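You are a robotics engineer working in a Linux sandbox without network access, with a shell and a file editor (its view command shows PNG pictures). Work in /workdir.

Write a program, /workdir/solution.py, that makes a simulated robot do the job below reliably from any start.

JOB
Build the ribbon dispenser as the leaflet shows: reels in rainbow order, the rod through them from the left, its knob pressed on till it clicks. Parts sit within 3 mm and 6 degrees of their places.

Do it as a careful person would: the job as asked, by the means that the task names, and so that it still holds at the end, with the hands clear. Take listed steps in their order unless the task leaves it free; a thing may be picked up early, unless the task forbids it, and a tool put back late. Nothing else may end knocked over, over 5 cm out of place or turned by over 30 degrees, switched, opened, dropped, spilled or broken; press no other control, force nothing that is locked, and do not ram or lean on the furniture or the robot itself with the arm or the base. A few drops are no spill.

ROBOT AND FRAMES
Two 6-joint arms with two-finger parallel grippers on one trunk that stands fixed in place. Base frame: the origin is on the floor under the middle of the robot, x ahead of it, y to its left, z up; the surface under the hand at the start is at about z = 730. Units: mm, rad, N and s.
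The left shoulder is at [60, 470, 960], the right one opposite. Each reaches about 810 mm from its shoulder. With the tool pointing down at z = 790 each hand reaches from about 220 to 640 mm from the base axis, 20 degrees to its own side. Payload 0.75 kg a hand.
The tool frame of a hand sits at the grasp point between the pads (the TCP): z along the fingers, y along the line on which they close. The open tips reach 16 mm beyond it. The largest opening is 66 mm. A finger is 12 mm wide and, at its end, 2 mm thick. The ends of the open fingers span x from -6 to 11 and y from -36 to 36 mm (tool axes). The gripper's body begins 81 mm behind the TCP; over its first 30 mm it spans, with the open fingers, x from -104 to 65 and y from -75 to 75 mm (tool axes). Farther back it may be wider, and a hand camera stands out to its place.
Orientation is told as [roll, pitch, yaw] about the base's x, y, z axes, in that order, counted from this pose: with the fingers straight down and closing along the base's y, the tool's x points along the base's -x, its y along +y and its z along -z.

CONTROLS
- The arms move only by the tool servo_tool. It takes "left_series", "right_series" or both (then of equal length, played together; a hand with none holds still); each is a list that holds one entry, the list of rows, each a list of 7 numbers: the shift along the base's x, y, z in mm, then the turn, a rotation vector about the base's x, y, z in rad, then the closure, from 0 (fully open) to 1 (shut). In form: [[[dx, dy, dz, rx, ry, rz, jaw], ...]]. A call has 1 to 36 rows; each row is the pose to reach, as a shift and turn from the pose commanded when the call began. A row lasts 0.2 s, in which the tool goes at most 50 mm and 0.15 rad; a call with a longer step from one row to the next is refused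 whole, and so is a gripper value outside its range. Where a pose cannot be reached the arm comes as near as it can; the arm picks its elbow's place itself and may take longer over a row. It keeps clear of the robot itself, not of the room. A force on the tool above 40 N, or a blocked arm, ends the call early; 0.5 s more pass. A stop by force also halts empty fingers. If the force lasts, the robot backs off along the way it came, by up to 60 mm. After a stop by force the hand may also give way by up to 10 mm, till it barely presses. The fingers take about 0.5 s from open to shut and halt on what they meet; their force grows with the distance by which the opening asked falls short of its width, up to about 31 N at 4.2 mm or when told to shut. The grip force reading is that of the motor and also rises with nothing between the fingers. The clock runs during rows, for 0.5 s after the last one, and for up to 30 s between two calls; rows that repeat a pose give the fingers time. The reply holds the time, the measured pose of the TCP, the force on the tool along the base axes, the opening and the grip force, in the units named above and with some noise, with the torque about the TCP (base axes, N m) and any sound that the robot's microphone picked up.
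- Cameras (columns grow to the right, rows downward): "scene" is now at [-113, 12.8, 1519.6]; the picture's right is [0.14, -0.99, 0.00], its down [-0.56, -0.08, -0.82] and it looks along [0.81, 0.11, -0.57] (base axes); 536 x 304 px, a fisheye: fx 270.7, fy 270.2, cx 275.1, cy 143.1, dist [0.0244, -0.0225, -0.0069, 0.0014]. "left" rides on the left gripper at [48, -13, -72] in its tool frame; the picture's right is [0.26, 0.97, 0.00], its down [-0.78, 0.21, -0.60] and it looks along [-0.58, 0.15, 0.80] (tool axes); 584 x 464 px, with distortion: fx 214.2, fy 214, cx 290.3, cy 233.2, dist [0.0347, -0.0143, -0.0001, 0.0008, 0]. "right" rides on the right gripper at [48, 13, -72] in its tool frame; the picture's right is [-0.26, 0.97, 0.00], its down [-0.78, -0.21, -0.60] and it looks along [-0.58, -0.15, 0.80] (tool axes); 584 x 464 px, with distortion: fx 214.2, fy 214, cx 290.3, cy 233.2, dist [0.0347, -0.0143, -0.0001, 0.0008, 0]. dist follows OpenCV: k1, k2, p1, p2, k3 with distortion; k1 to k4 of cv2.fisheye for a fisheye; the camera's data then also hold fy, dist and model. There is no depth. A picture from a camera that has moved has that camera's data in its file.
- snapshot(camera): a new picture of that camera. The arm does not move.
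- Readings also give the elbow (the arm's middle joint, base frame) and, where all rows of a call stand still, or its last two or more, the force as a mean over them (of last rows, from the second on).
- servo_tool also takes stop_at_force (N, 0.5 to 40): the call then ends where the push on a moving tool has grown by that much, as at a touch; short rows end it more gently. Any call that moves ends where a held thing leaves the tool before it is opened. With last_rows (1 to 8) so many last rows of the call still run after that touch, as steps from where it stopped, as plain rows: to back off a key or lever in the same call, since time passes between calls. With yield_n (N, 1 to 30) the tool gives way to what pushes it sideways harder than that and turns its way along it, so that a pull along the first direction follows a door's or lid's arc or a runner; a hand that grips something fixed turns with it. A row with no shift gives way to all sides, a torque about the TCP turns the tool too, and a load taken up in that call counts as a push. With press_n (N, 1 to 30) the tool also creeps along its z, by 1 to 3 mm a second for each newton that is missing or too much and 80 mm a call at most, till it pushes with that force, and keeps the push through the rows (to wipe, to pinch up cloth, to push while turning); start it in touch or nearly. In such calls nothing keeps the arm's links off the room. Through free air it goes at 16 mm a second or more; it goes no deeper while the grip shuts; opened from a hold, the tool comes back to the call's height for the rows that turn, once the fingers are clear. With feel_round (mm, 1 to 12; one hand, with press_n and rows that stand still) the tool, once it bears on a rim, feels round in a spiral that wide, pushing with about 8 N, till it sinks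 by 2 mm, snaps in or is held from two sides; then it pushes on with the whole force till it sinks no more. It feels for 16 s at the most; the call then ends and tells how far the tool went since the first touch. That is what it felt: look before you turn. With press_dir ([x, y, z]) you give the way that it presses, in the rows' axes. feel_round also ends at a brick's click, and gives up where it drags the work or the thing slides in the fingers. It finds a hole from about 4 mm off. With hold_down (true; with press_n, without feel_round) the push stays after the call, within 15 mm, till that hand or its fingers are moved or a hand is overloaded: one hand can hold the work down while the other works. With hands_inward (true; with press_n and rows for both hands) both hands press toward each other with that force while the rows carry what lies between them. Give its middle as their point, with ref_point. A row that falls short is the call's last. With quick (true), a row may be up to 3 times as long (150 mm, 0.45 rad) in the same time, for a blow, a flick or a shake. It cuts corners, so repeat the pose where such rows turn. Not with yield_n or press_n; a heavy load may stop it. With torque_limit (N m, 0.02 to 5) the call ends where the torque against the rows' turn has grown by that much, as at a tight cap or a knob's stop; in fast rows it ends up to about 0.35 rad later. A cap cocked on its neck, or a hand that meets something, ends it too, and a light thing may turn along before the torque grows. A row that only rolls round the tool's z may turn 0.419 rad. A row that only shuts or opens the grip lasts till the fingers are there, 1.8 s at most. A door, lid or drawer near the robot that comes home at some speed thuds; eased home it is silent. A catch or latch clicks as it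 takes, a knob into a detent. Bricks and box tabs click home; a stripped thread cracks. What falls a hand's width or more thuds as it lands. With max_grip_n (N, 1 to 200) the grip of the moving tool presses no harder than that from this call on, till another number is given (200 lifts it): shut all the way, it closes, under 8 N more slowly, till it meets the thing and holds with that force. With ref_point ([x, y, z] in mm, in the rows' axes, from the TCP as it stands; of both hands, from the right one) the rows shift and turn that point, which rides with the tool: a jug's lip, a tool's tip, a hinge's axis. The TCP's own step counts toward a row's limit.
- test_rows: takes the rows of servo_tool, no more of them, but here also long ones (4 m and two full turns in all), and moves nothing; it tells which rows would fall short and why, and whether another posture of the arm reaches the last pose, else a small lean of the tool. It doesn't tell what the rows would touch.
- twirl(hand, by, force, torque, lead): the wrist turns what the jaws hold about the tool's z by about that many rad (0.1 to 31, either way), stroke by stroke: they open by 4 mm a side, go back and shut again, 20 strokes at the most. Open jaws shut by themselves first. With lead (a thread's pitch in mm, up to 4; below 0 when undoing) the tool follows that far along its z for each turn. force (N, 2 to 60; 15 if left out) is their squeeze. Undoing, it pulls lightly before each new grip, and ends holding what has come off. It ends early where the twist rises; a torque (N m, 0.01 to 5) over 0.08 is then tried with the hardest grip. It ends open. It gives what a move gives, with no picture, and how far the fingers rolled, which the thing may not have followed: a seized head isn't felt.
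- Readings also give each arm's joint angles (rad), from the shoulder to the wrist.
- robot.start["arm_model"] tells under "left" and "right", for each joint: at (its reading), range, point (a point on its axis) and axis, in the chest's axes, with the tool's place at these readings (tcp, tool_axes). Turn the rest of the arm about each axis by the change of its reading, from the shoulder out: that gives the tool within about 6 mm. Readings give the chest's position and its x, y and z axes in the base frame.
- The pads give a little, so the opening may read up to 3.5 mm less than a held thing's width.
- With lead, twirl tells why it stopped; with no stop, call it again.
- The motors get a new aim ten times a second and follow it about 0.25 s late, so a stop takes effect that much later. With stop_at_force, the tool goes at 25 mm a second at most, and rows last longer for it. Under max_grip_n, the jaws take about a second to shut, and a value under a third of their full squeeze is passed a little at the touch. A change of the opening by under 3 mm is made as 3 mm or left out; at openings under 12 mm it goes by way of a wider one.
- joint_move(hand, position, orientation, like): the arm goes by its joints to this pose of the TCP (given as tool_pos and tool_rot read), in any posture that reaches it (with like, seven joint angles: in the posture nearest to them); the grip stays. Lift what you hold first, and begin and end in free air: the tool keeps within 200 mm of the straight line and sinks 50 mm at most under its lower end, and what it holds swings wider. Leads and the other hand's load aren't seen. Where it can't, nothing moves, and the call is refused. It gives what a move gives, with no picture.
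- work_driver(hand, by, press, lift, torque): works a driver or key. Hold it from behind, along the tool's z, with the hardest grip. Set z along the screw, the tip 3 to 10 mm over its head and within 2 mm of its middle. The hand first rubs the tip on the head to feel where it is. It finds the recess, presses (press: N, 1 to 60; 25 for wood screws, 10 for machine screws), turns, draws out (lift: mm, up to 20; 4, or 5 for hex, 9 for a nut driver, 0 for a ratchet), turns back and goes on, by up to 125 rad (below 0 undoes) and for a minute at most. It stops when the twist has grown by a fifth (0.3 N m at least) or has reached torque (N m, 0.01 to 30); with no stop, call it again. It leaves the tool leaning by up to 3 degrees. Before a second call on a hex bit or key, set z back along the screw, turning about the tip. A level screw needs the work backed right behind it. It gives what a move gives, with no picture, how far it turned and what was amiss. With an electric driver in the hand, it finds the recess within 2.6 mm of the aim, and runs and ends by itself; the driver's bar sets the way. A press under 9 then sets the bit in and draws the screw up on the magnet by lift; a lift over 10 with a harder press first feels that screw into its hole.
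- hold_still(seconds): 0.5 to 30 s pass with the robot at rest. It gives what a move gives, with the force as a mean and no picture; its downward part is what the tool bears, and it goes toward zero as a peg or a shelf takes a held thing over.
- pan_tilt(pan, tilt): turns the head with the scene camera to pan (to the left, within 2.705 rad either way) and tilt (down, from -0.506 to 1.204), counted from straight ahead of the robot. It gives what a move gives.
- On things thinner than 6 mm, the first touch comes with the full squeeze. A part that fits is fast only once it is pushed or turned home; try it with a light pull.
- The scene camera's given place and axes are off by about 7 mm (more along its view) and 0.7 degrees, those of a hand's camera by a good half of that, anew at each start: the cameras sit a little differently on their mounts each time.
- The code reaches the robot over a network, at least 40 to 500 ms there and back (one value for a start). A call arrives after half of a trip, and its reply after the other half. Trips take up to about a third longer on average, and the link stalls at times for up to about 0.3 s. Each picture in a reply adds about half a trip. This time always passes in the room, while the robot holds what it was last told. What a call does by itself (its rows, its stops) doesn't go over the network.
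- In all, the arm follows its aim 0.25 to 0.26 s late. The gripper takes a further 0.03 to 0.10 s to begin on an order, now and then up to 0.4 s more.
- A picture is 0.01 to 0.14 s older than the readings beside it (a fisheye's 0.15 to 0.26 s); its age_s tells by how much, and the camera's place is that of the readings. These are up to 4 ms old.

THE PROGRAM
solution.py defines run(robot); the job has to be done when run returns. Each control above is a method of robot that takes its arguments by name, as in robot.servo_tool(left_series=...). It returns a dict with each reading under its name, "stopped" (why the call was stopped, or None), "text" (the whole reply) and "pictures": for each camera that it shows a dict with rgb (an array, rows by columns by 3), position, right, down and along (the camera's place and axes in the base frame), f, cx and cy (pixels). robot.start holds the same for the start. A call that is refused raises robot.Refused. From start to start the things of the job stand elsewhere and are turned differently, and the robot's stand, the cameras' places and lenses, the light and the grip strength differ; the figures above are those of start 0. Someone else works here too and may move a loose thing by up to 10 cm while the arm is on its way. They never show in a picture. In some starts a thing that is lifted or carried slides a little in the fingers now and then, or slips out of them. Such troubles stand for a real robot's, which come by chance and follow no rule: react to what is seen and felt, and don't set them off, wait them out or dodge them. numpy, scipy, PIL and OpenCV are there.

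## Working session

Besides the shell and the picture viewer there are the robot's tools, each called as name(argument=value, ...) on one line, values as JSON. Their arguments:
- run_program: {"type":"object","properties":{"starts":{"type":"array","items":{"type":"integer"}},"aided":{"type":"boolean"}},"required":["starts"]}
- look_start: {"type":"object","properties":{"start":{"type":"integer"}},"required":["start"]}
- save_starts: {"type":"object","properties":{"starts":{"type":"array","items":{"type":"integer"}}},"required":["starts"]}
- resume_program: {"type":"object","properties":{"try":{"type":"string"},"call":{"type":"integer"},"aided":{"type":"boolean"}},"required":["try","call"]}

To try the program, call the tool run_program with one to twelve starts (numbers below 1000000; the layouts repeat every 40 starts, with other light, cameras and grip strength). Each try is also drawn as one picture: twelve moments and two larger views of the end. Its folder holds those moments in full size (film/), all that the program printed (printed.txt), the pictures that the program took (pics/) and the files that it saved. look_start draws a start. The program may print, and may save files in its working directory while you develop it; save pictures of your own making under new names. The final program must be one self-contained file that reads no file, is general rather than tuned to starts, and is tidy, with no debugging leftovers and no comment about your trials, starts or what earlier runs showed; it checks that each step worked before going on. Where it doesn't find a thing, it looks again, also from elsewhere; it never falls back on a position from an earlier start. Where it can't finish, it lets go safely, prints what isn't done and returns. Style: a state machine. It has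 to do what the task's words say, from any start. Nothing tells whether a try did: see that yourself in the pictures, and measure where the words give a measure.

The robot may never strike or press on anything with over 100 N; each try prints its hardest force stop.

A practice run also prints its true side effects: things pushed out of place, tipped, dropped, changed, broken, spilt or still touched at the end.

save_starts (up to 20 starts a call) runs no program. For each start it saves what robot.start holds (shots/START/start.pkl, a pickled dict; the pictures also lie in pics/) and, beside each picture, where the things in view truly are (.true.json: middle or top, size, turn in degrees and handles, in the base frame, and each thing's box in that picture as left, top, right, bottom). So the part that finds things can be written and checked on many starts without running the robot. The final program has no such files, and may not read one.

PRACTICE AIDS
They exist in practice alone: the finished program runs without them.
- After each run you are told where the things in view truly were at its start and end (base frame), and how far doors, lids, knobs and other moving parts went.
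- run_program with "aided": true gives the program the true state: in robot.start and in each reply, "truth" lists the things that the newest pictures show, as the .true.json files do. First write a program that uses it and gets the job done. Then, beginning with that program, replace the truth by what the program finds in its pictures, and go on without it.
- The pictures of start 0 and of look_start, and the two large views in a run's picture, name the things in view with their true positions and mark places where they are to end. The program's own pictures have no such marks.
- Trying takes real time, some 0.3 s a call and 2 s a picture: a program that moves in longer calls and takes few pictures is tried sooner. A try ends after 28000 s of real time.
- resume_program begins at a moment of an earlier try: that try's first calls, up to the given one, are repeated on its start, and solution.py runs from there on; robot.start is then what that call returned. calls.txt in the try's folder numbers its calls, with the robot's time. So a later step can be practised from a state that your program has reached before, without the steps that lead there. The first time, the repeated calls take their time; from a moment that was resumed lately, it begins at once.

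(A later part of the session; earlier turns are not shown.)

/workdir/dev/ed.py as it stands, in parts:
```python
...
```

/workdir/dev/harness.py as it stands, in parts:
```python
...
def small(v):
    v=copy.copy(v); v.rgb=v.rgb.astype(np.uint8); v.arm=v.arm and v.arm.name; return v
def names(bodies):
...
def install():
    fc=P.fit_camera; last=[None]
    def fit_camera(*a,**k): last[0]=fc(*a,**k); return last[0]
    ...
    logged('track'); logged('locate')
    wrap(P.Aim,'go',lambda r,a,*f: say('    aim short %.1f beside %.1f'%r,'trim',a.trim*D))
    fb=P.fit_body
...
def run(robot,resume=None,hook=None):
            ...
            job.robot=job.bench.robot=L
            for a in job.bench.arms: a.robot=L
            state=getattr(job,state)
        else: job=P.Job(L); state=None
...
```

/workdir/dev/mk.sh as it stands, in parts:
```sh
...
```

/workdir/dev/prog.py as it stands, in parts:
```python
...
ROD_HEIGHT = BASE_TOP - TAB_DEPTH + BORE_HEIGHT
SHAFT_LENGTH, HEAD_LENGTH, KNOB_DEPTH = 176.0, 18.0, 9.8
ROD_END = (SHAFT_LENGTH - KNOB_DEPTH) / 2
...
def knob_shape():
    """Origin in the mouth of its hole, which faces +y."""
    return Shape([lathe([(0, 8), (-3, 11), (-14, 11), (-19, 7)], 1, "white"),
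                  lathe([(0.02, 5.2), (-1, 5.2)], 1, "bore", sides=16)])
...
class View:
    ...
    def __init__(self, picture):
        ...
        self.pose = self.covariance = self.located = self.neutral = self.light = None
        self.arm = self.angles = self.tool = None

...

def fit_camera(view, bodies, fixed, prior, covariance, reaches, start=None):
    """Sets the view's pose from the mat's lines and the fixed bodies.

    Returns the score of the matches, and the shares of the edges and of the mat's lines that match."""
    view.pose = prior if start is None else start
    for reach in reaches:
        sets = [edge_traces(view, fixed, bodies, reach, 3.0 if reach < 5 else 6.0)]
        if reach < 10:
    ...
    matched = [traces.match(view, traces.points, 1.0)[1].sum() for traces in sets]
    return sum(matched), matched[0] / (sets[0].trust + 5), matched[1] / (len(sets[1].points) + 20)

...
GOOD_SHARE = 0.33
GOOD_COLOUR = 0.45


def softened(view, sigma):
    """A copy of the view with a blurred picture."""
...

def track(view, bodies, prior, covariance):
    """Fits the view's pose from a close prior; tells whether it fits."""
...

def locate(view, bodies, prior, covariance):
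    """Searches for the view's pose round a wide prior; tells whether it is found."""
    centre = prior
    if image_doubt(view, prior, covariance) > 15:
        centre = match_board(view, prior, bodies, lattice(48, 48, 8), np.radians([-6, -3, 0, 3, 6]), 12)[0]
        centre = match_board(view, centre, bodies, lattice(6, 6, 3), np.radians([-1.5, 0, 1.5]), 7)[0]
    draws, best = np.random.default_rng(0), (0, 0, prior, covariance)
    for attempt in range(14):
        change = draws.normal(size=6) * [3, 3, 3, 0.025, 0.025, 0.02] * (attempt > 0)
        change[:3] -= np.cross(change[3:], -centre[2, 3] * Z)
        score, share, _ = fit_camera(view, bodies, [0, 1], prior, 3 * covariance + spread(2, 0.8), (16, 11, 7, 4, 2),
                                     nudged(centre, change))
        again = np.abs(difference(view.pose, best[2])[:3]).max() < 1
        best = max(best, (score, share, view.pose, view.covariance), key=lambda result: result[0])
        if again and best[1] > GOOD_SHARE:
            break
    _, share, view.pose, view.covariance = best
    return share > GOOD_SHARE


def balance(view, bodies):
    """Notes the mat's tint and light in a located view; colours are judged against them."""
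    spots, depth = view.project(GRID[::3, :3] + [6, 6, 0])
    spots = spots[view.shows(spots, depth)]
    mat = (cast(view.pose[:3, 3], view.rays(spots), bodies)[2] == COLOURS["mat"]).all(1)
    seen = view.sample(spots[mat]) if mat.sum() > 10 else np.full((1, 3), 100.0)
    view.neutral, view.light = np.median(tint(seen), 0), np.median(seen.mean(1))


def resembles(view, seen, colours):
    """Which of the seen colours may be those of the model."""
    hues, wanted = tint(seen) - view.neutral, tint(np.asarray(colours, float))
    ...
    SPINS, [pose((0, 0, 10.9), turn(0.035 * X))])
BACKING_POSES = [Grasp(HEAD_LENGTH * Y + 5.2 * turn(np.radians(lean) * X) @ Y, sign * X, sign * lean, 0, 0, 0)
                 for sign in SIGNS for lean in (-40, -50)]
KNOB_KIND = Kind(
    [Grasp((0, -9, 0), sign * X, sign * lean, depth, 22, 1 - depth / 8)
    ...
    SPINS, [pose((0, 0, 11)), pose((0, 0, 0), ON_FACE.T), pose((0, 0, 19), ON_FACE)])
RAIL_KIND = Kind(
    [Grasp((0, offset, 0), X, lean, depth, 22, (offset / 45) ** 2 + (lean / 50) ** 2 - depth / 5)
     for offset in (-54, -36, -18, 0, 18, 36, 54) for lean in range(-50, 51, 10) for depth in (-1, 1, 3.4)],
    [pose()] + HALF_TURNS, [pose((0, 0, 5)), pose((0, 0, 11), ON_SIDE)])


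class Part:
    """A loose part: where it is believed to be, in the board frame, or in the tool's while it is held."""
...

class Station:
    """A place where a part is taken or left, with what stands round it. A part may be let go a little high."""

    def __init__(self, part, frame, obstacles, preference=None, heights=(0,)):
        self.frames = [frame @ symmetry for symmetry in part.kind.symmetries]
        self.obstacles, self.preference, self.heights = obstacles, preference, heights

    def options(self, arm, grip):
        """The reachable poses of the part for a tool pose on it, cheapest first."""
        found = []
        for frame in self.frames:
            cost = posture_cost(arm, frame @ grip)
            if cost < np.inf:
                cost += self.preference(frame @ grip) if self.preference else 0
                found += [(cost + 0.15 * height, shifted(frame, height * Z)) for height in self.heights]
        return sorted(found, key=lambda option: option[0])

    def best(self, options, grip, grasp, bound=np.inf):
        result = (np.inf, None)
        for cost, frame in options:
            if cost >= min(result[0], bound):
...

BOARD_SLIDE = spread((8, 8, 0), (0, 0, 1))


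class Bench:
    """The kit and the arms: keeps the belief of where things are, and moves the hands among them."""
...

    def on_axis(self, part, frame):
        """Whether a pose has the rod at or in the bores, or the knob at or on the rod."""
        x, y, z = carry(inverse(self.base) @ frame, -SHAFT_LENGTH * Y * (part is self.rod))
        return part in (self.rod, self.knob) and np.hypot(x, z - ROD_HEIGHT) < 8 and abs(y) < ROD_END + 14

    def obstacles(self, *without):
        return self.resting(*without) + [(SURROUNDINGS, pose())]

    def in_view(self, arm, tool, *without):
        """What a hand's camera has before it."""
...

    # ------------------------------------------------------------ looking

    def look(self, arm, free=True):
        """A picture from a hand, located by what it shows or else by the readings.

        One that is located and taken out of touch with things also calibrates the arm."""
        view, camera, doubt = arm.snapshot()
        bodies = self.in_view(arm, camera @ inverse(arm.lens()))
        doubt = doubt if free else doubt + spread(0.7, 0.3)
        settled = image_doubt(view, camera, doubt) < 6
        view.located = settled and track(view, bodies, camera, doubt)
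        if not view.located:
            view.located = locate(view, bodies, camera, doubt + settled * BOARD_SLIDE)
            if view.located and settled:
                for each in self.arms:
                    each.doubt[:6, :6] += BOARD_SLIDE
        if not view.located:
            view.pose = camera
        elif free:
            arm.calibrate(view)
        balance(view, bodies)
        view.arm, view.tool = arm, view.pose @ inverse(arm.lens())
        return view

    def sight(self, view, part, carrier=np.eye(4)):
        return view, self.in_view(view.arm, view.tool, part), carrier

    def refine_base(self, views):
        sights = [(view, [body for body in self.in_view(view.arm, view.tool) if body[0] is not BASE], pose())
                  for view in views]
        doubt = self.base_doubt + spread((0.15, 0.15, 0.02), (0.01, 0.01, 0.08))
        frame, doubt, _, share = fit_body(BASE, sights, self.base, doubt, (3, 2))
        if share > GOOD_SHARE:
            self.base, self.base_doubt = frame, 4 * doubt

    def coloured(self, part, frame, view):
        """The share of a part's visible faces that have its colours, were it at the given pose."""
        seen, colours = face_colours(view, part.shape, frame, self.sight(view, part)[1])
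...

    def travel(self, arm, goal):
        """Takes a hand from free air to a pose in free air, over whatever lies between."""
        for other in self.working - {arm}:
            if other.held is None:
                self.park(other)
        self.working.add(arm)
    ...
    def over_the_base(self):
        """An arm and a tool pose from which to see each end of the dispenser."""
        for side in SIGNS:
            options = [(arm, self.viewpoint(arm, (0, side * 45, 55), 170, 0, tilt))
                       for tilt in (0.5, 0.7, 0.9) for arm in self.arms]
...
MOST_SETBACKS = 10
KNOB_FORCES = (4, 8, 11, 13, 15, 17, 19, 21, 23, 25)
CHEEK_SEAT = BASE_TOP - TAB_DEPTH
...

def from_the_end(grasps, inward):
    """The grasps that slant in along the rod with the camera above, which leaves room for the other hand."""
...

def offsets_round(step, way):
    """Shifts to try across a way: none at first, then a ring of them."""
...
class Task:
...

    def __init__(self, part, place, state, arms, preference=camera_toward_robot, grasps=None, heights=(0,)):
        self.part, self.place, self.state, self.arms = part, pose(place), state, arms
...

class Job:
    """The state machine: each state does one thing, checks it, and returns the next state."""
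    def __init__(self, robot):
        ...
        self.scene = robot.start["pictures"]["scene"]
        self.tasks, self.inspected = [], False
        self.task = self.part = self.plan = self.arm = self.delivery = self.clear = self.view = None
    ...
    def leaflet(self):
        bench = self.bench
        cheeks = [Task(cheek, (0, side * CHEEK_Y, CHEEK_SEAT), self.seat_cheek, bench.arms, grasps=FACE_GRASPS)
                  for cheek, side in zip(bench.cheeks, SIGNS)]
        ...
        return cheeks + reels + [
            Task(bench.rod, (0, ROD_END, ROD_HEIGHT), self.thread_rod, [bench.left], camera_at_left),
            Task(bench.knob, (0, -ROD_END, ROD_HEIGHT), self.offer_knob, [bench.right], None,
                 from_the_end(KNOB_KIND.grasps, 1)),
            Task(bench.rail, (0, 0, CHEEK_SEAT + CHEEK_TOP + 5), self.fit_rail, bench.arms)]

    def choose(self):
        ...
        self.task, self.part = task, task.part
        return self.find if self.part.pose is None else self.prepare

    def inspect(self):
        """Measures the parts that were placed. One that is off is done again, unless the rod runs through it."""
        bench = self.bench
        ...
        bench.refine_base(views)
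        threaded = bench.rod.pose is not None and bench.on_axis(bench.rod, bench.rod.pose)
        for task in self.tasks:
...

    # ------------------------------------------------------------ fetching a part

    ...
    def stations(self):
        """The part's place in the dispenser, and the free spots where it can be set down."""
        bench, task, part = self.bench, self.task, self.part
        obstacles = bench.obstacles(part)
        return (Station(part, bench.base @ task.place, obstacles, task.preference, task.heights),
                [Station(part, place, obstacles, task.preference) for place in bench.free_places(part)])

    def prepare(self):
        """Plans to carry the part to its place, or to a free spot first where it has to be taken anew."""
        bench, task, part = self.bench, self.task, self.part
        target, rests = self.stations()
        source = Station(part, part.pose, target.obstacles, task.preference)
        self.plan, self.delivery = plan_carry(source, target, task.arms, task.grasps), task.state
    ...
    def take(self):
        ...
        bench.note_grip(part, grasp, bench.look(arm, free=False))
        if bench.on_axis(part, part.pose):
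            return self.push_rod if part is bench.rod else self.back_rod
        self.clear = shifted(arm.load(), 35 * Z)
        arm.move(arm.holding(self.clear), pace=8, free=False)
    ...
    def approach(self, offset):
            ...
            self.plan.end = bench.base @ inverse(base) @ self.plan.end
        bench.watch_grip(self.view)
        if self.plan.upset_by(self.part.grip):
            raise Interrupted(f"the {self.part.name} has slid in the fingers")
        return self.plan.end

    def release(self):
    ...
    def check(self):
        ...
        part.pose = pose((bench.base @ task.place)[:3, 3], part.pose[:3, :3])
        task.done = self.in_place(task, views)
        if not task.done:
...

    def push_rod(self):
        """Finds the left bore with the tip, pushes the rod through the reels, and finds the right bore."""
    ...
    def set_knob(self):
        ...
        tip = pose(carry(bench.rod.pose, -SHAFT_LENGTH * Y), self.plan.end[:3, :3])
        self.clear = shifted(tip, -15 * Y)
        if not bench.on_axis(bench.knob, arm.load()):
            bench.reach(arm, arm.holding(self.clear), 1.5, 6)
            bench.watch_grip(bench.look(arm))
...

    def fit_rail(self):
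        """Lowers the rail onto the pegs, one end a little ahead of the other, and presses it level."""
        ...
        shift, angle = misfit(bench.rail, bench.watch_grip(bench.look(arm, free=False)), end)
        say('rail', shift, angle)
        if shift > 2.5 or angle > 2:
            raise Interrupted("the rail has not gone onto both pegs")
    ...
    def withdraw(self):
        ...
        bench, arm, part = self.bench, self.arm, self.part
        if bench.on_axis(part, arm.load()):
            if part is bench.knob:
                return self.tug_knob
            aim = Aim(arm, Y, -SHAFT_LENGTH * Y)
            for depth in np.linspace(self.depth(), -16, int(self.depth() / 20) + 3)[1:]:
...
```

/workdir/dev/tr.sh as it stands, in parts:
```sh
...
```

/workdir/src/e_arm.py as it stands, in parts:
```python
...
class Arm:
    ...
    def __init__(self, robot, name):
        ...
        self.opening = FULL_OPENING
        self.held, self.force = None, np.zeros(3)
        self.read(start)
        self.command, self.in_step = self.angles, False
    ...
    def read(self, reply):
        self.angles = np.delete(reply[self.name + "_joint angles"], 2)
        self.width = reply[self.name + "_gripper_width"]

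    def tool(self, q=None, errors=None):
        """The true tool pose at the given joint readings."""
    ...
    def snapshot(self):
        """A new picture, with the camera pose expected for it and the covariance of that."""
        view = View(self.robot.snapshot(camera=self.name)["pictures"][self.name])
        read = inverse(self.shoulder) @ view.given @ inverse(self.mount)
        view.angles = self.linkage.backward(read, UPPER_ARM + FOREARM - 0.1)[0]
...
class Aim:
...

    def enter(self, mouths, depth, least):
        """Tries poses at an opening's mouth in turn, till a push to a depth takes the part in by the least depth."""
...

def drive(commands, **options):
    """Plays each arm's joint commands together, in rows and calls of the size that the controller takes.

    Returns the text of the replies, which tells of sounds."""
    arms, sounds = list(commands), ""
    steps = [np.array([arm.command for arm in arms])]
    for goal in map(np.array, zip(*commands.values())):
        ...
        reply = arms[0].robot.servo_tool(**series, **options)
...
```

```bash
cd /workdir/dev; cp -r ../src ../src_029; cat > u.py <<'E'
from ed import *
# ---- camera locating
sub('c_vision','''    Returns the score of the matches, and the shares of the edges and of the mat's lines that match."""''','''    Returns the score of the matches, and the share of the edges that match plus that of the mat's lines."""''')
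sub('c_vision','return sum(matched), matched[0] / (sets[0].trust + 5), matched[1] / (len(sets[1].points) + 20)','return sum(matched), matched[0] / (sets[0].trust + 5) + matched[1] / (len(sets[1].points) + 20)')
sub('c_vision','def fit_camera(view, bodies, fixed, prior, covariance, reaches, start=None):\n    """Sets the view\'s pose from the mat\'s lines and the fixed bodies.','def fit_camera(view, bodies, prior, covariance, reaches, start=None):\n    """Sets the view\'s pose from the mat\'s lines and the first two bodies, the board and the base.')
sub('c_vision','edge_traces(view, fixed, bodies, reach, 3.0 if reach < 5 else 6.0)','edge_traces(view, [0, 1], bodies, reach, 3.0 if reach < 5 else 6.0)')
sub('c_vision','self.arm = self.angles = self.tool = None','self.arm = self.angles = self.tool = self.fingers = None')
sub('d_search','GOOD_COLOUR = 0.45\n','''GOOD_COLOUR = 0.45
LEAST_MATCH, FAIR_MATCH, SURE_MATCH = 0.64, 0.8, 0.93
BOARD_SLIDE = spread((8, 8, 0), (0, 0, 1))
''')
span('d_search','def track(','def balance(','''def locate(view, bodies, prior, covariance):
    """Finds the view's pose, from ever wider starts while the match is in doubt; tells whether it is found."""
    draws, fits = np.random.default_rng(0), [(0, 0, prior, covariance)]

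    def best():
        return max(fits, key=lambda fit: fit[0])

    def search_round(centre):
        for attempt in range(10):
            change = draws.normal(size=6) * np.r_[5, 5, 3, 0.012 + 0.4 * np.sqrt(np.diag(covariance)[3:])] * (attempt > 0)
            change[:3] -= np.cross(change[3:], -centre[2, 3] * Z)
            wide = 3 * (covariance + BOARD_SLIDE) + spread(2, 0.8)
            fits.append((*fit_camera(view, bodies, prior, wide, (16, 11, 7, 4, 2), nudged(centre, change)),
                         view.pose, view.covariance))
            if best()[1] > SURE_MATCH:
                break

    doubt = image_doubt(view, prior, covariance)
    if doubt < 6:
        score, match = fit_camera(view, bodies, prior, 3 * covariance + spread(0.8, 0.25), (6, 3, 2))
        fits.append((1.12 * score, match, view.pose, view.covariance))
    if doubt < 15 and best()[1] < SURE_MATCH:
        search_round(prior)
    if best()[1] < FAIR_MATCH:
        centre = match_board(view, prior, bodies, lattice(48, 48, 8), np.radians([-6, -3, 0, 3, 6]), 12)[0]
        search_round(match_board(view, centre, bodies, lattice(6, 6, 3), np.radians([-1.5, 0, 1.5]), 7)[0])
    _, match, view.pose, view.covariance = best()
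    return match > LEAST_MATCH


''')
# ---- arm
sub('e_arm','self.held, self.force = None, np.zeros(3)\n','self.held, self.force, self.heard = None, np.zeros(3), ""\n')
sub('e_arm','''        self.width = reply[self.name + "_gripper_width"]
''','''        self.width = reply[self.name + "_gripper_width"]
        self.heard += str(reply.get("heard", ""))
''')
sub('e_arm','''        view = View(self.robot.snapshot(camera=self.name)["pictures"][self.name])
''','''        reply = self.robot.snapshot(camera=self.name)
        self.heard += str(reply.get("heard", ""))
        view = View(reply["pictures"][self.name])
''')
span('e_arm','    def enter(','def drive(','\n')
sub('e_arm','.max()\n\n\ndef drive','.max()\n\n\ndef drive') if 0 else None
span('e_arm','def drive(','    steps = [np','''def drive(commands):
    """Plays each arm's joint commands together, in rows and calls of the size that the controller takes."""
    arms = list(commands)
''')
sub('e_arm','servo_tool(**series, **options)','servo_tool(**series)')
sub('e_arm','''        sounds += reply["text"]
    return sounds
''','')
# ---- parts
span('f_parts','BACKING_POSES =','KNOB_KIND =','')
sub('f_parts','''    [Grasp((0, offset, 0), X, lean, depth, 22, (offset / 45) ** 2 + (lean / 50) ** 2 - depth / 5)
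     for offset in (-54, -36, -18, 0, 18, 36, 54) for lean''','''    [Grasp((0, offset, 0), X, lean, depth, 22, abs(offset - 36) / 30 + (lean / 50) ** 2 - depth / 5)
     for offset in (-36, -12, 12, 33, 48) for lean''')
sub('f_parts','''pose((0, 0, 11), ON_SIDE)])

''','''pose((0, 0, 11), ON_SIDE)])
BACKING_POSES = [Grasp(5.2 * turn(np.radians(lean) * X) @ Y, -X, -lean, 0, 0, 0) for lean in (-40, -50)]

''')
span('f_parts','class Station:','    def best(','''class Station:
    """A place where a part is taken or left, with what stands round it.

    The part may have to come in along a long straight lead, and may be let go a little high."""

    def __init__(self, part, frame, obstacles, preference=None, heights=(0,), lead=(0,)):
        self.frames = [frame @ symmetry for symmetry in part.kind.symmetries]
        self.obstacles, self.preference, self.heights, self.lead = obstacles, preference, heights, lead

    def options(self, arm, grip):
        """The reachable poses of the part for a tool pose on it, cheapest first."""
        found = []
        for frame in self.frames:
            cost = max(posture_cost(arm, shifted(frame @ grip, shift)) for shift in self.lead)
            if cost < np.inf:
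                cost += self.preference(frame @ grip) if self.preference else 0
                found += [(cost + 0.15 * height, shifted(frame, height * Z)) for height in self.heights]
        return sorted(found, key=lambda option: option[0])

''')
sub('b_model','SHAFT_LENGTH, HEAD_LENGTH, KNOB_DEPTH = 176.0, 18.0, 9.8','SHAFT_LENGTH, HEAD_LENGTH = 176.0, 18.0\nKNOB_LENGTH, KNOB_DEPTH = 19.0, 9.8')
sub('b_model','(-14, 11), (-19, 7)]','(-14, 11), (-KNOB_LENGTH, 7)]')
# ---- bench
sub('g_bench','''BOARD_SLIDE = spread((8, 8, 0), (0, 0, 1))


''','')
span('g_bench','    def on_axis(','    def obstacles(','''    def on_axis(self, part, frame):
        """Whether a pose has the rod at or in the left bore, or the knob at or on the rod's tip."""
        end = carry(self.base, (0, ROD_END if part is self.rod else -ROD_END, ROD_HEIGHT))
        x, y, z = carry(inverse(frame), end)
        return part in (self.rod, self.knob) and np.hypot(x, z) < 8 and -SHAFT_LENGTH - 12 < y < 20

''')
span('g_bench','    def in_view(','    def refine_base(','''    # ------------------------------------------------------------ looking

    def in_view(self, view, *without):
        """What a hand's camera has before it."""
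        holders = [arm for arm in self.arms if arm.held not in (None, *without)]
        loads = [(arm.held.shape, view.tool @ arm.held.grip if arm is view.arm else arm.load()) for arm in holders]
        return self.resting(*without) + view.fingers + loads

    def look(self, arm, free=True):
        """A picture from a hand, located by what it shows or else by the readings.

        One that is located calibrates the arm, if it is taken out of touch with things or shows that the board slid."""
        view, camera, doubt = arm.snapshot()
        doubt = doubt if free else doubt + spread(0.7, 0.3)
        others = [body for other in self.working - {arm} for body in finger_bodies(other.tool(), other.width)]

        def hold_at(frame):
            view.arm, view.pose, view.tool = arm, frame, frame @ inverse(arm.lens())
            view.fingers = finger_bodies(view.tool, arm.width) + others

        hold_at(camera)
        view.located = locate(view, self.in_view(view), camera, doubt)
        if view.located:
            change = difference(view.pose, camera)
            slid = change @ np.linalg.solve(doubt + 6 * view.covariance + spread(0.7, 0.3), change) > 20
            for each in self.arms if slid else []:
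                each.doubt[:6, :6] += BOARD_SLIDE
            if free or slid:
                arm.calibrate(view)
        hold_at(view.pose if view.located else camera)
        balance(view, self.in_view(view))
        return view

    def sight(self, view, part, carrier=np.eye(4)):
        return view, self.in_view(view, part), carrier

''')
sub('g_bench','''        sights = [(view, [body for body in self.in_view(view.arm, view.tool) if body[0] is not BASE], pose())
                  for view in views]
''','''        sights = [(view, [body for body in self.in_view(view) if body[0] is not BASE], pose()) for view in views]
''')
sub('g_bench','''    def travel(self, arm, goal):
        """Takes a hand from free air to a pose in free air, over whatever lies between."""
        for other in self.working - {arm}:
            if other.held is None:
''','''    def travel(self, arm, goal, alone=True):
        """Takes a hand from free air to a pose in free air, over whatever lies between."""
        for other in self.working - {arm}:
            if alone and other.held is None:
''')
sub('g_bench','''        """An arm and a tool pose from which to see each end of the dispenser."""
        for side in SIGNS:
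            options = [(arm, self.viewpoint(arm, (0, side * 45, 55), 170, 0, tilt))''','''        """An arm and a tool pose from which to see each end of the dispenser, and its middle."""
        for y in (-85, 0, 85):
            options = [(arm, self.viewpoint(arm, (0, y, 55), 170, 0, tilt))''')
# ---- job
sub('h_job','KNOB_FORCES = (4, 8, 11, 13, 15, 17, 19, 21, 23, 25)','KNOB_FORCES = (12, 17, 22, 27, 32, 37)')
span('h_job','def from_the_end(','def offsets_round(','')
span('h_job','    def __init__(self, part, place','class Job:','''    def __init__(self, part, place, state, arms, grasps=None, **manner):
        self.part, self.place, self.state, self.arms = part, pose(place), state, arms
        self.grasps, self.manner = grasps or part.kind.grasps, {"preference": camera_toward_robot, **manner}
        self.done, self.setbacks = False, 0


''')
sub('h_job','bench.arms, grasps=FACE_GRASPS)','bench.arms, FACE_GRASPS)')
span('h_job','            Task(bench.rod,','            Task(bench.rail','''            Task(bench.rod, (0, ROD_END, ROD_HEIGHT), self.thread_rod, [bench.left], preference=camera_at_left,
                 lead=np.outer(np.linspace(0, SHAFT_LENGTH + 13, 4), Y)),
            Task(bench.knob, (0, -ROD_END, ROD_HEIGHT), self.offer_knob, [bench.right], END_GRASPS, preference=None),
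''')
sub('f_parts','RAIL_KIND = Kind(','END_GRASPS = [grasp for grasp in KNOB_KIND.grasps if min(grasp.pose[1, 0], grasp.pose[1, 2]) > 0.45]\nRAIL_KIND = Kind(')
sub('h_job','''        return (Station(part, bench.base @ task.place, obstacles, task.preference, task.heights),
                [Station(part, place, obstacles, task.preference) for place in bench.free_places(part)])''','''        return (Station(part, bench.base @ task.place, obstacles, **task.manner),
                [Station(part, place, obstacles, task.manner["preference"]) for place in bench.free_places(part)])''')
sub('h_job','target.obstacles, task.preference)','target.obstacles, target.preference)')
span('h_job','    def push_rod(','    def fit_rail(','''    def enter(self, aim, mouths, depth, in_sight=True):
        """Tries poses at an opening's mouth in turn, till a light push takes the held part in to a depth."""
        for mouth in mouths:
            for _ in range(4):
                short, beside = aim.go(shifted(mouth, -9 * aim.way), shifted(mouth, -3.5 * aim.way))
                if beside < 0.8:
                    break
            more = np.clip(short, 0, 4)
            if aim.go(shifted(mouth, (depth + more) * aim.way))[0] - more < 3:
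                return
            aim.go(shifted(mouth, -9 * aim.way))
            view = self.bench.look(self.arm, free=in_sight)
            if in_sight:
                self.confirm_grip(view)
        raise Interrupted(f"the {self.part.name} does not go in")

    def push_rod(self):
        """Finds the left bore with the tip, pushes the rod through the reels, and finds the right bore."""
        aim = Aim(self.arm, -Y, -SHAFT_LENGTH * Y)
        home = SHAFT_LENGTH + CHEEK_Y + 5.6 - ROD_END
        if self.depth() < 6:
            self.enter(aim, [shifted(self.threaded(0), shift) for shift in offsets_round(1.5, Y)], 10)
        for depth in np.linspace(25, 2 * CHEEK_Y - 15, 8):
            if depth > self.depth() and aim.go(self.threaded(depth))[0] > 6:
                raise Interrupted("the rod has met a reel")
        if self.depth() < 2 * CHEEK_Y + 6:
            self.enter(aim, [self.threaded(2 * CHEEK_Y, shift) for shift in offsets_round(2.2, Y)], 10, in_sight=False)
        for _ in range(3):
            more = home - self.depth()
            if abs(more) > 0.7 and aim.go(self.threaded(home + np.clip(more / 4, -2, 2)))[0] > 6:
                raise Interrupted("the rod has not gone through the right cheek")
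        return self.release

    def offer_knob(self):
        """Brings the knob to the rod's end and measures where that is."""
        self.approach((0, -30, 28))
        self.bench.refit(self.bench.rod, [self.view], (0.7, 2, 0.4), (0.2, 0.2, 0.3))
        return self.back_rod

    def back(self, arm, part, length):
        """Sets a hand's shut fingertips behind the rod's head or the knob; gives the tool pose for its final place."""
        bench = self.bench
        end = pose(carry(bench.base, (0, arm.side * (ROD_END + length), ROD_HEIGHT)), turn((arm.side < 0) * np.pi * Z))
        station = Station(part, end, bench.obstacles(bench.rod, bench.knob))
        plan = plan_carry(station, station, [arm], BACKING_POSES)
        if plan.arm is None:
            raise Interrupted(f"the end of the {part.name} cannot be reached")
        home, outward, arm.opening = plan.end @ plan.grasp.pose, arm.side * Y, 0
        bench.travel(arm, shifted(home, 25 * outward), alone=arm is bench.left)
        if not bench.refit(part, [bench.look(arm)], (0.5, 2, 0.4), (0.2, 0.2, 0.3)):
            raise Interrupted(f"the end of the {part.name} is not where it was")
        proud = max((part.pose - bench.base)[:3, 3] @ outward - ROD_END, 0)
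        bench.reach(arm, shifted(home, (5 + proud) * outward), 1.0, 6)
        bench.look(arm)
        bench.reach(arm, shifted(home, proud * outward * (part is bench.knob)), 0.8, 3)
        return home

    def back_rod(self):
        bench, rod = self.bench, self.bench.rod
        self.homes[bench.left] = self.back(bench.left, rod, HEAD_LENGTH)
        rod.pose = shifted(rod.pose, min(bench.base[1, 3] + ROD_END - rod.pose[1, 3], 0) * Y)
        return self.back_knob if bench.knob.grip is None else self.set_knob

    def set_knob(self):
        """Feels the knob onto the rod's tip, pushes it as far as it goes easily, and lets go."""
        bench, arm = self.bench, self.arm
        tip = pose(carry(bench.rod.pose, -SHAFT_LENGTH * Y), self.plan.end[:3, :3])
        self.clear, arm.heard = shifted(tip, -15 * Y), ""
        bench.reach(arm, arm.holding(self.clear), 1.5, 6)
        self.confirm_grip(bench.look(arm))
        self.enter(Aim(arm, Y, np.zeros(3)), [shifted(tip, shift) for shift in offsets_round(1.5, Y)], 8)
        self.squeeze((5, 4))
        self.plan.end = shifted(tip, (arm.load() - tip)[1, 3] * Y)
        self.release()
        return self.back_knob

    def back_knob(self):
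        self.homes[self.bench.right] = self.back(self.bench.right, self.bench.knob, KNOB_LENGTH)
        return self.press_knob

    def squeeze(self, *stages):
        """Both hands push toward each other along the rod. Each stage is a force and a number of rows."""
        drive({arm: arm.pressing(arm.tool()[:3, 3], [(arm.tool(), force * np.array([0, -arm.side, -0.08]), rows)
                                                     for force, rows in stages]) for arm in self.bench.arms})

    def clicked(self):
        return any(sound in self.bench.right.heard for sound in ("snap", "click"))

    def press_knob(self):
        """Presses the knob on between both hands' fingertips, briefly and harder each time, till it clicks."""
        bench = self.bench
        self.squeeze((5, 4))
        for force in KNOB_FORCES:
            if self.clicked():
                break
            try:
                self.squeeze((force, 3), (force, 1), (5, 2))
            except Interrupted as stop:
                say(stop)
            say('force', force, [difference(a.tool(), self.homes[a])[:3] for a in bench.arms])
        bench.unload()
        return self.centre_rod

    def centre_rod(self):
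        """Each hand in turn nudges its end of the rod to its place, should it stand out too far."""
        bench = self.bench
        for arm in bench.arms:
            arm.move(shifted(arm.tool(), 10 * arm.side * Y), pace=5, free=False)
        for arm in bench.arms:
            arm.get_in_step()
            bench.look(arm)
            bench.reach(arm, shifted(self.homes[arm], 5 * arm.side * Y), 1.0, 6)
            bench.reach(arm, self.homes[arm], 0.8, 3)
            arm.move(shifted(self.homes[arm], 25 * arm.side * Y), pace=6)
        bench.rod.pose = pose(carry(bench.base, (0, ROD_END, ROD_HEIGHT)), bench.rod.pose[:3, :3])
        self.arm, self.delivery = bench.right, self.task.state
        return self.check

''')
sub('h_job','''        bench.watch_grip(self.view)
        if self.plan.upset_by(self.part.grip):
            raise Interrupted(f"the {self.part.name} has slid in the fingers")
        return self.plan.end
''','''        self.confirm_grip(self.view)
        return self.plan.end

    def confirm_grip(self, view):
        self.bench.watch_grip(view)
        if self.plan.upset_by(self.part.grip):
            raise Interrupted(f"the {self.part.name} has slid in the fingers")
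''')
sub('h_job','self.tasks, self.inspected = [], False','self.tasks, self.inspected, self.homes = [], False, {}')
sub('h_job','''        if bench.on_axis(part, arm.load()):
            if part is bench.knob:
                return self.tug_knob
            aim''','''        if part is bench.rod and bench.on_axis(part, arm.load()):
            aim''')
sub('h_job',"        say('rail', shift, angle)\n","")
# harness
span('/workdir/dev/harness.py','    fc=P.fit_camera','    wrap(P.Aim','''    fc=P.fit_camera; last=[]
    def fit_camera(view,*a,**k): r=fc(view,*a,**k); last.append((r,view.pose)); return r
    P.fit_camera=fit_camera
    loc=P.locate
    def locate(view,bodies,prior,cov):
        t=time.time(); last.clear(); ok=loc(view,bodies,prior,cov); view.n=L.n
        i=[p is view.pose for _,p in last]; i=i.index(True) if True in i else 0; d=P.difference(view.pose,prior)
        say('  cam' if ok and i==0 else '  CAM locate'+(' ok' if ok else ' FAILED'),'%.2f'%last[i][0][1],'%d/%d'%(i,len(last)),d*D,'s%.0f'%(d@np.linalg.solve(cov+6*view.covariance+P.spread(.7,.3),d)),'%.1fs'%(time.time()-t))
        os.makedirs('views',exist_ok=True); pickle.dump((small(view),names(bodies),prior,cov),open('views/%03d.pkl'%L.n,'wb')); return ok
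    P.locate=locate
''')
sub('/workdir/dev/harness.py',"v.arm=v.arm and v.arm.name; return v","v.arm=v.arm and v.arm.name; v.fingers=None; return v")
sub('/workdir/dev/harness.py',"            for a in job.bench.arms: a.robot=L\n","            for a in job.bench.arms: a.robot=L; a.__dict__.setdefault('heard','')\n            job.__dict__.setdefault('homes',{})\n")
sub('/workdir/dev/harness.py',"state=getattr(job,state)","state=getattr(job,state,None)")
E
PYTHONPATH=. python3 u.py && ./mk.sh && grep -n -B3 -A3 '^def drive' ../src/e_arm.py | head -20; python3 - <<'E'
from lib import *
old=[Grasp(5.2 * turn(np.radians(lean) * X) @ Y, sign * X, sign * lean, 0, 0, 0) for sign in SIGNS for lean in (-40, -50)]
for g in old: print(g.pose[:3,2],g.pose[:3,0],g.pose[:3,3])
print()
for g in BACKING_POSES: print(g.pose[:3,2],g.pose[:3,0],g.pose[:3,3])
print(len(END_GRASPS))
E
```

```text
297-        return short, np.linalg.norm((carry(frames[-1], self.tips) - carry(arm.load(), self.tips)) @ across, axis=1).max()
298-
299-
300:def drive(commands):
301-    """Plays each arm's joint commands together, in rows and calls of the size that the controller takes."""
302-    arms = list(commands)
303-    steps = [np.array([arm.command for arm in arms])]
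[ 0.   -0.64 -0.77] [ 0.   -0.77  0.64] [ 0.   16.26  7.24]
[ 0.   -0.77 -0.64] [ 0.   -0.64  0.77] [ 0.   17.27  4.31]
[ 0.   -0.64 -0.77] [ 0.    0.77 -0.64] [ 0.   12.28 10.59]
[ 0.   -0.77 -0.64] [ 0.    0.64 -0.77] [ 0.   13.93  8.29]

[ 0.   -0.64 -0.77] [ 0.   -0.77  0.64] [ 0.   16.26  7.24]
[ 0.   -0.77 -0.64] [ 0.   -0.64  0.77] [ 0.   17.27  4.31]
12
```

```bash
cd /workdir/dev; cat > u.py <<'E'
from ed import *
sub('h_job','''        self.clear, arm.heard = shifted(tip, -15 * Y), ""
''','''        self.clear = shifted(tip, -15 * Y)
        bench.left.heard = bench.right.heard = ""
''')
sub('h_job','''any(sound in self.bench.right.heard for sound in ("snap", "click"))''','''any(sound in arm.heard for sound in ("snap", "click") for arm in self.bench.arms)''')
sub('h_job','''        return self.find if self.part.pose is None else self.prepare
''','''        return self.find if self.part.pose is None or task.setbacks else self.prepare
''')
span('h_job','        threaded = bench.rod.pose','    # ------------------------------------------------------------ fetching','''        locked = [part for holder, parts in ((bench.rod, bench.cheeks + bench.reels), (bench.knob, [bench.rod]))
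                  if holder.pose is not None and bench.on_axis(holder, holder.pose) for part in parts]
        for task in self.tasks:
            if task.done and not self.seen_in_place(task, views) and task.part not in locked:
                task.done = False
                task.setbacks += 1
        self.inspected = True
        return self.choose

    def in_place(self, task):
        shift, angle = misfit(task.part, task.part.pose, self.bench.base @ task.place)
        return shift <= 2.5 and angle <= 5 and (task.part is not self.bench.knob or self.clicked())

    def seen_in_place(self, task, views):
        there = self.bench.refit(task.part, views, (1.5, 1.5, 1.5), (2, 2, 2)) and self.in_place(task)
        say('inspect', task.part.name, there, difference(task.part.pose, self.bench.base @ task.place)[:3])
        if not there:
            print(f"the {task.part.name} is not seen to sit as it should")
        return there

''')
sub('h_job','One that is off is done again, unless the rod runs through it.','One that is off is done again, unless a later one locks it in.')
sub('h_job','task.done = self.in_place(task, views)','task.done = self.seen_in_place(task, views)')
sub('h_job','''        bench, task, part = self.bench, self.task, self.part
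        target, rests = self.stations()
        source''','''        bench, task, part = self.bench, self.task, self.part
        task.done = self.in_place(task)
        if task.done:
            return self.choose
        if part is bench.knob and bench.on_axis(part, part.pose):
            return self.back_rod
        target, rests = self.stations()
        source''')
sub('h_job','''        if bench.on_axis(part, part.pose):
            return self.push_rod if part is bench.rod else self.back_rod
''','''        if part is bench.rod and bench.on_axis(part, part.pose):
            return self.push_rod
''')
E
PYTHONPATH=. python3 u.py; ./tr.sh 029_start4 118 135 | grep -v colour | sed 's/ sd \[.*//' | cut -c1-150
cat > k11.py <<'E'
def hook(job,state):
    def exp():
        job.squeeze((5,4)); job.plan.end=job.arm.load()
        b=job.bench; job.homes[b.left]=b.left.tool()
        job.release()
        return job.back_knob
    P.Job.exp=lambda s: exp()
    return job.exp
E
./mk.sh '029_start10/ck/274_press_knob.pkl' k11.py
```

```text
118 334 move r 42 at [-25.6 -306.3 83.5] err [-0.6 0.8 0.6 0.2 -0.3 0.2] F [0 0 1]
119 334 cam 0.62 0.48 [0.3 -0.1 -0.3 0.1 0.2 0 ] 0.1s
119 334 fit REELS["orange"] 171 0.75 [0.2 -0.1 0.2 0.3 0 0.1]
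120 337 move r 8 at [-26 -299.3 32.7] err [-1.2 -0.7 -1.1 -0.4 -0.1 0.1] F [0 0 1]
121 338 move r 1 at [-25.7 -298.4 33.6] err [-0.8 0.3 -0.3 0.1 0.1 0.3] F [-2 0 1]
122 338 cam 0.61 0.46 [0.3 -0.2 -0.3 0.1 0 0 ] 0.1s
122 338 fit REELS["orange"] 206 0.76 [-0.1 -0.2 0 0.2 0 0 ]
123 341 jaw r 0 48.6
124 341 cam 0.61 0.46 [0 0.1 -0.1 -0 -0 0 ] 0.1s
124 341 fit REELS["orange"] 198 0.75 [0.2 -0.3 0.2 0.1 0 -0.3]
125 344 move r 7 at [-24.7 -299 68.5] err [0.1 -0.7 -0.1 -0 -0.1 -0.4] F [-1 0 -3]
125 344 STATE review_grip orange reel
126 344 cam 0.60 0.51 [0 0 -0.2 0 0.1 0 ] 0.3s
126 344 fit REELS["orange"] 202 0.73 [-0 -0 0 0 0 0]
126 344 fit REELS["orange"] 201 0.73 [-0 -0 0 0 0 0]
126 344 STATE lay_reel orange reel
128 356 move r 41 at [1.4 35.2 80.7] err [1.3 -0.8 -0.4 -0 -0.2 -0.2] F [-1 0 2]
129 356 cam 0.68 0.56 [0.6 -0 0.1 0 0.1 0 ] 0.1s
129 356 fit BASE 140 0.84 [-0 -0.2 -0 -0 -0.1 0 ]
129 356 fit REELS["orange"] 53 0.19 [-0.1 -0.1 0.1 0 0 0 ]
129 356 fit REELS["orange"] 192 0.69 [0.1 -0 0.5 0.1 -9.2 -0 ]
129 356 PRINT the orange reel has slid in the fingers
129 356 STATE recover orange reel
130 358 STATE withdraw orange reel
131 362 move r 12 at [-0.4 36.9 81.2] err [-0.4 0 0 -0.1 0.1 -0.4] F [-4 -5 1]
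131 362 STATE review_grip orange reel
132 362 cam 0.69 0.53 [0.1 0.2 -0 0 0 0 ] 0.1s
132 362 fit REELS["orange"] 195 0.70 [0 -0 -0.1 0 -0 0 ]
132 362 fit REELS["orange"] 195 0.70 [0 -0 -0.2 0 -0.1 0 ]
132 362 STATE lay_reel orange reel
134 373 move r 28 at [-0.7 30.3 81.6] err [-0.6 -0.5 0.6 -0.2 -0.1 -0.3] F [0 1 2]
135 373 cam 0.60 0.56 [-0 0.2 0 -0 0 -0 ] 0.1s
135 373 fit BASE 127 0.67 [-0.1 -0.2 0.1 -0 0.1 0.1]
135 373 fit REELS["orange"] 177 0.65 [0 -0 -0.1 -0 -0 -0 ]
135 373 fit REELS["orange"] 177 0.65 [0 -0 -0.1 0 -0.1 -0 ]
```

resume_program(try="029_start10", call=274)

```text
start 10: the program ran to its end; ended at 1130 s after 164 calls; force stops 0; side effects: rd knob is still touched; picture: runs/031_start10/film.png
truly, at the start (base frame, mm): end cheek middle [625.0, 260.0, 777.0], turned -90.0 degrees; end cheek middle [625.0, 180.0, 777.0], turned -90.0 degrees; red satin reel middle [625.0, -290.0, 763.0], turned 9.0 degrees; orange satin reel middle [525.0, -350.0, 763.0], turned 10.0 degrees; yellow satin reel middle [525.0, -230.0, 763.0], turned 15.0 degrees; green satin reel middle [625.0, -230.0, 763.0], turned 11.0 degrees; blue satin reel middle [525.0, -290.0, 763.0], turned 12.0 degrees; purple satin reel middle [625.0, -350.0, 763.0], turned 7.0 degrees; reel rod middle [454.0, 217.0, 753.0], turned 0.0 degrees; tie rail middle [462.0, -43.0, 741.0], turned -104.0 degrees; rod knob middle [421.0, -290.0, 747.0], turned 180.0 degrees; folded yellow t-shirt middle [555.0, -555.0, 761.0], turned -89.0 degrees; folded yellow t-shirt middle [565.0, -551.0, 740.0], turned -91.0 degrees; ribbon project board middle [520.0, -30.0, 741.0], turned -90.0 degrees; dispenser base middle [550.0, -50.0, 752.0], turned -90.0 degrees
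truly, at the end (base frame, mm): end cheek middle [549.0, 26.0, 781.0], turned -90.0 degrees; end cheek middle [549.0, -127.0, 781.0], turned -90.0 degrees; red satin reel middle [549.0, 5.0, 779.0], turned 0.0 degrees; orange satin reel middle [549.0, -16.0, 779.0], turned 0.0 degrees; yellow satin reel middle [549.0, -38.0, 779.0], turned 0.0 degrees; green satin reel middle [549.0, -61.0, 779.0], turned 0.0 degrees; blue satin reel middle [549.0, -84.0, 779.0], turned 0.0 degrees; purple satin reel middle [549.0, -106.0, 779.0], turned 0.0 degrees; reel rod middle [548.0, -44.0, 778.0], turned 1.0 degrees; tie rail middle [461.0, -43.0, 741.0], turned -104.0 degrees; rod knob middle [325.0, -433.0, 964.0], turned 3.0 degrees; folded yellow t-shirt middle [555.0, -555.0, 761.0], turned -89.0 degrees; folded yellow t-shirt middle [565.0, -551.0, 740.0], turned -91.0 degrees
the knob is not seen to sit as it should
the knob has to be done again
the knob is not where it was
the knob is not where it was
the knob is not where it was
the knob is not where it was
the knob is not where it was
the knob is not where it was
the knob is not where it was
the knob is not where it was
the knob is not where it was
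the knob is not where it was
not done: knob, tie rail
```

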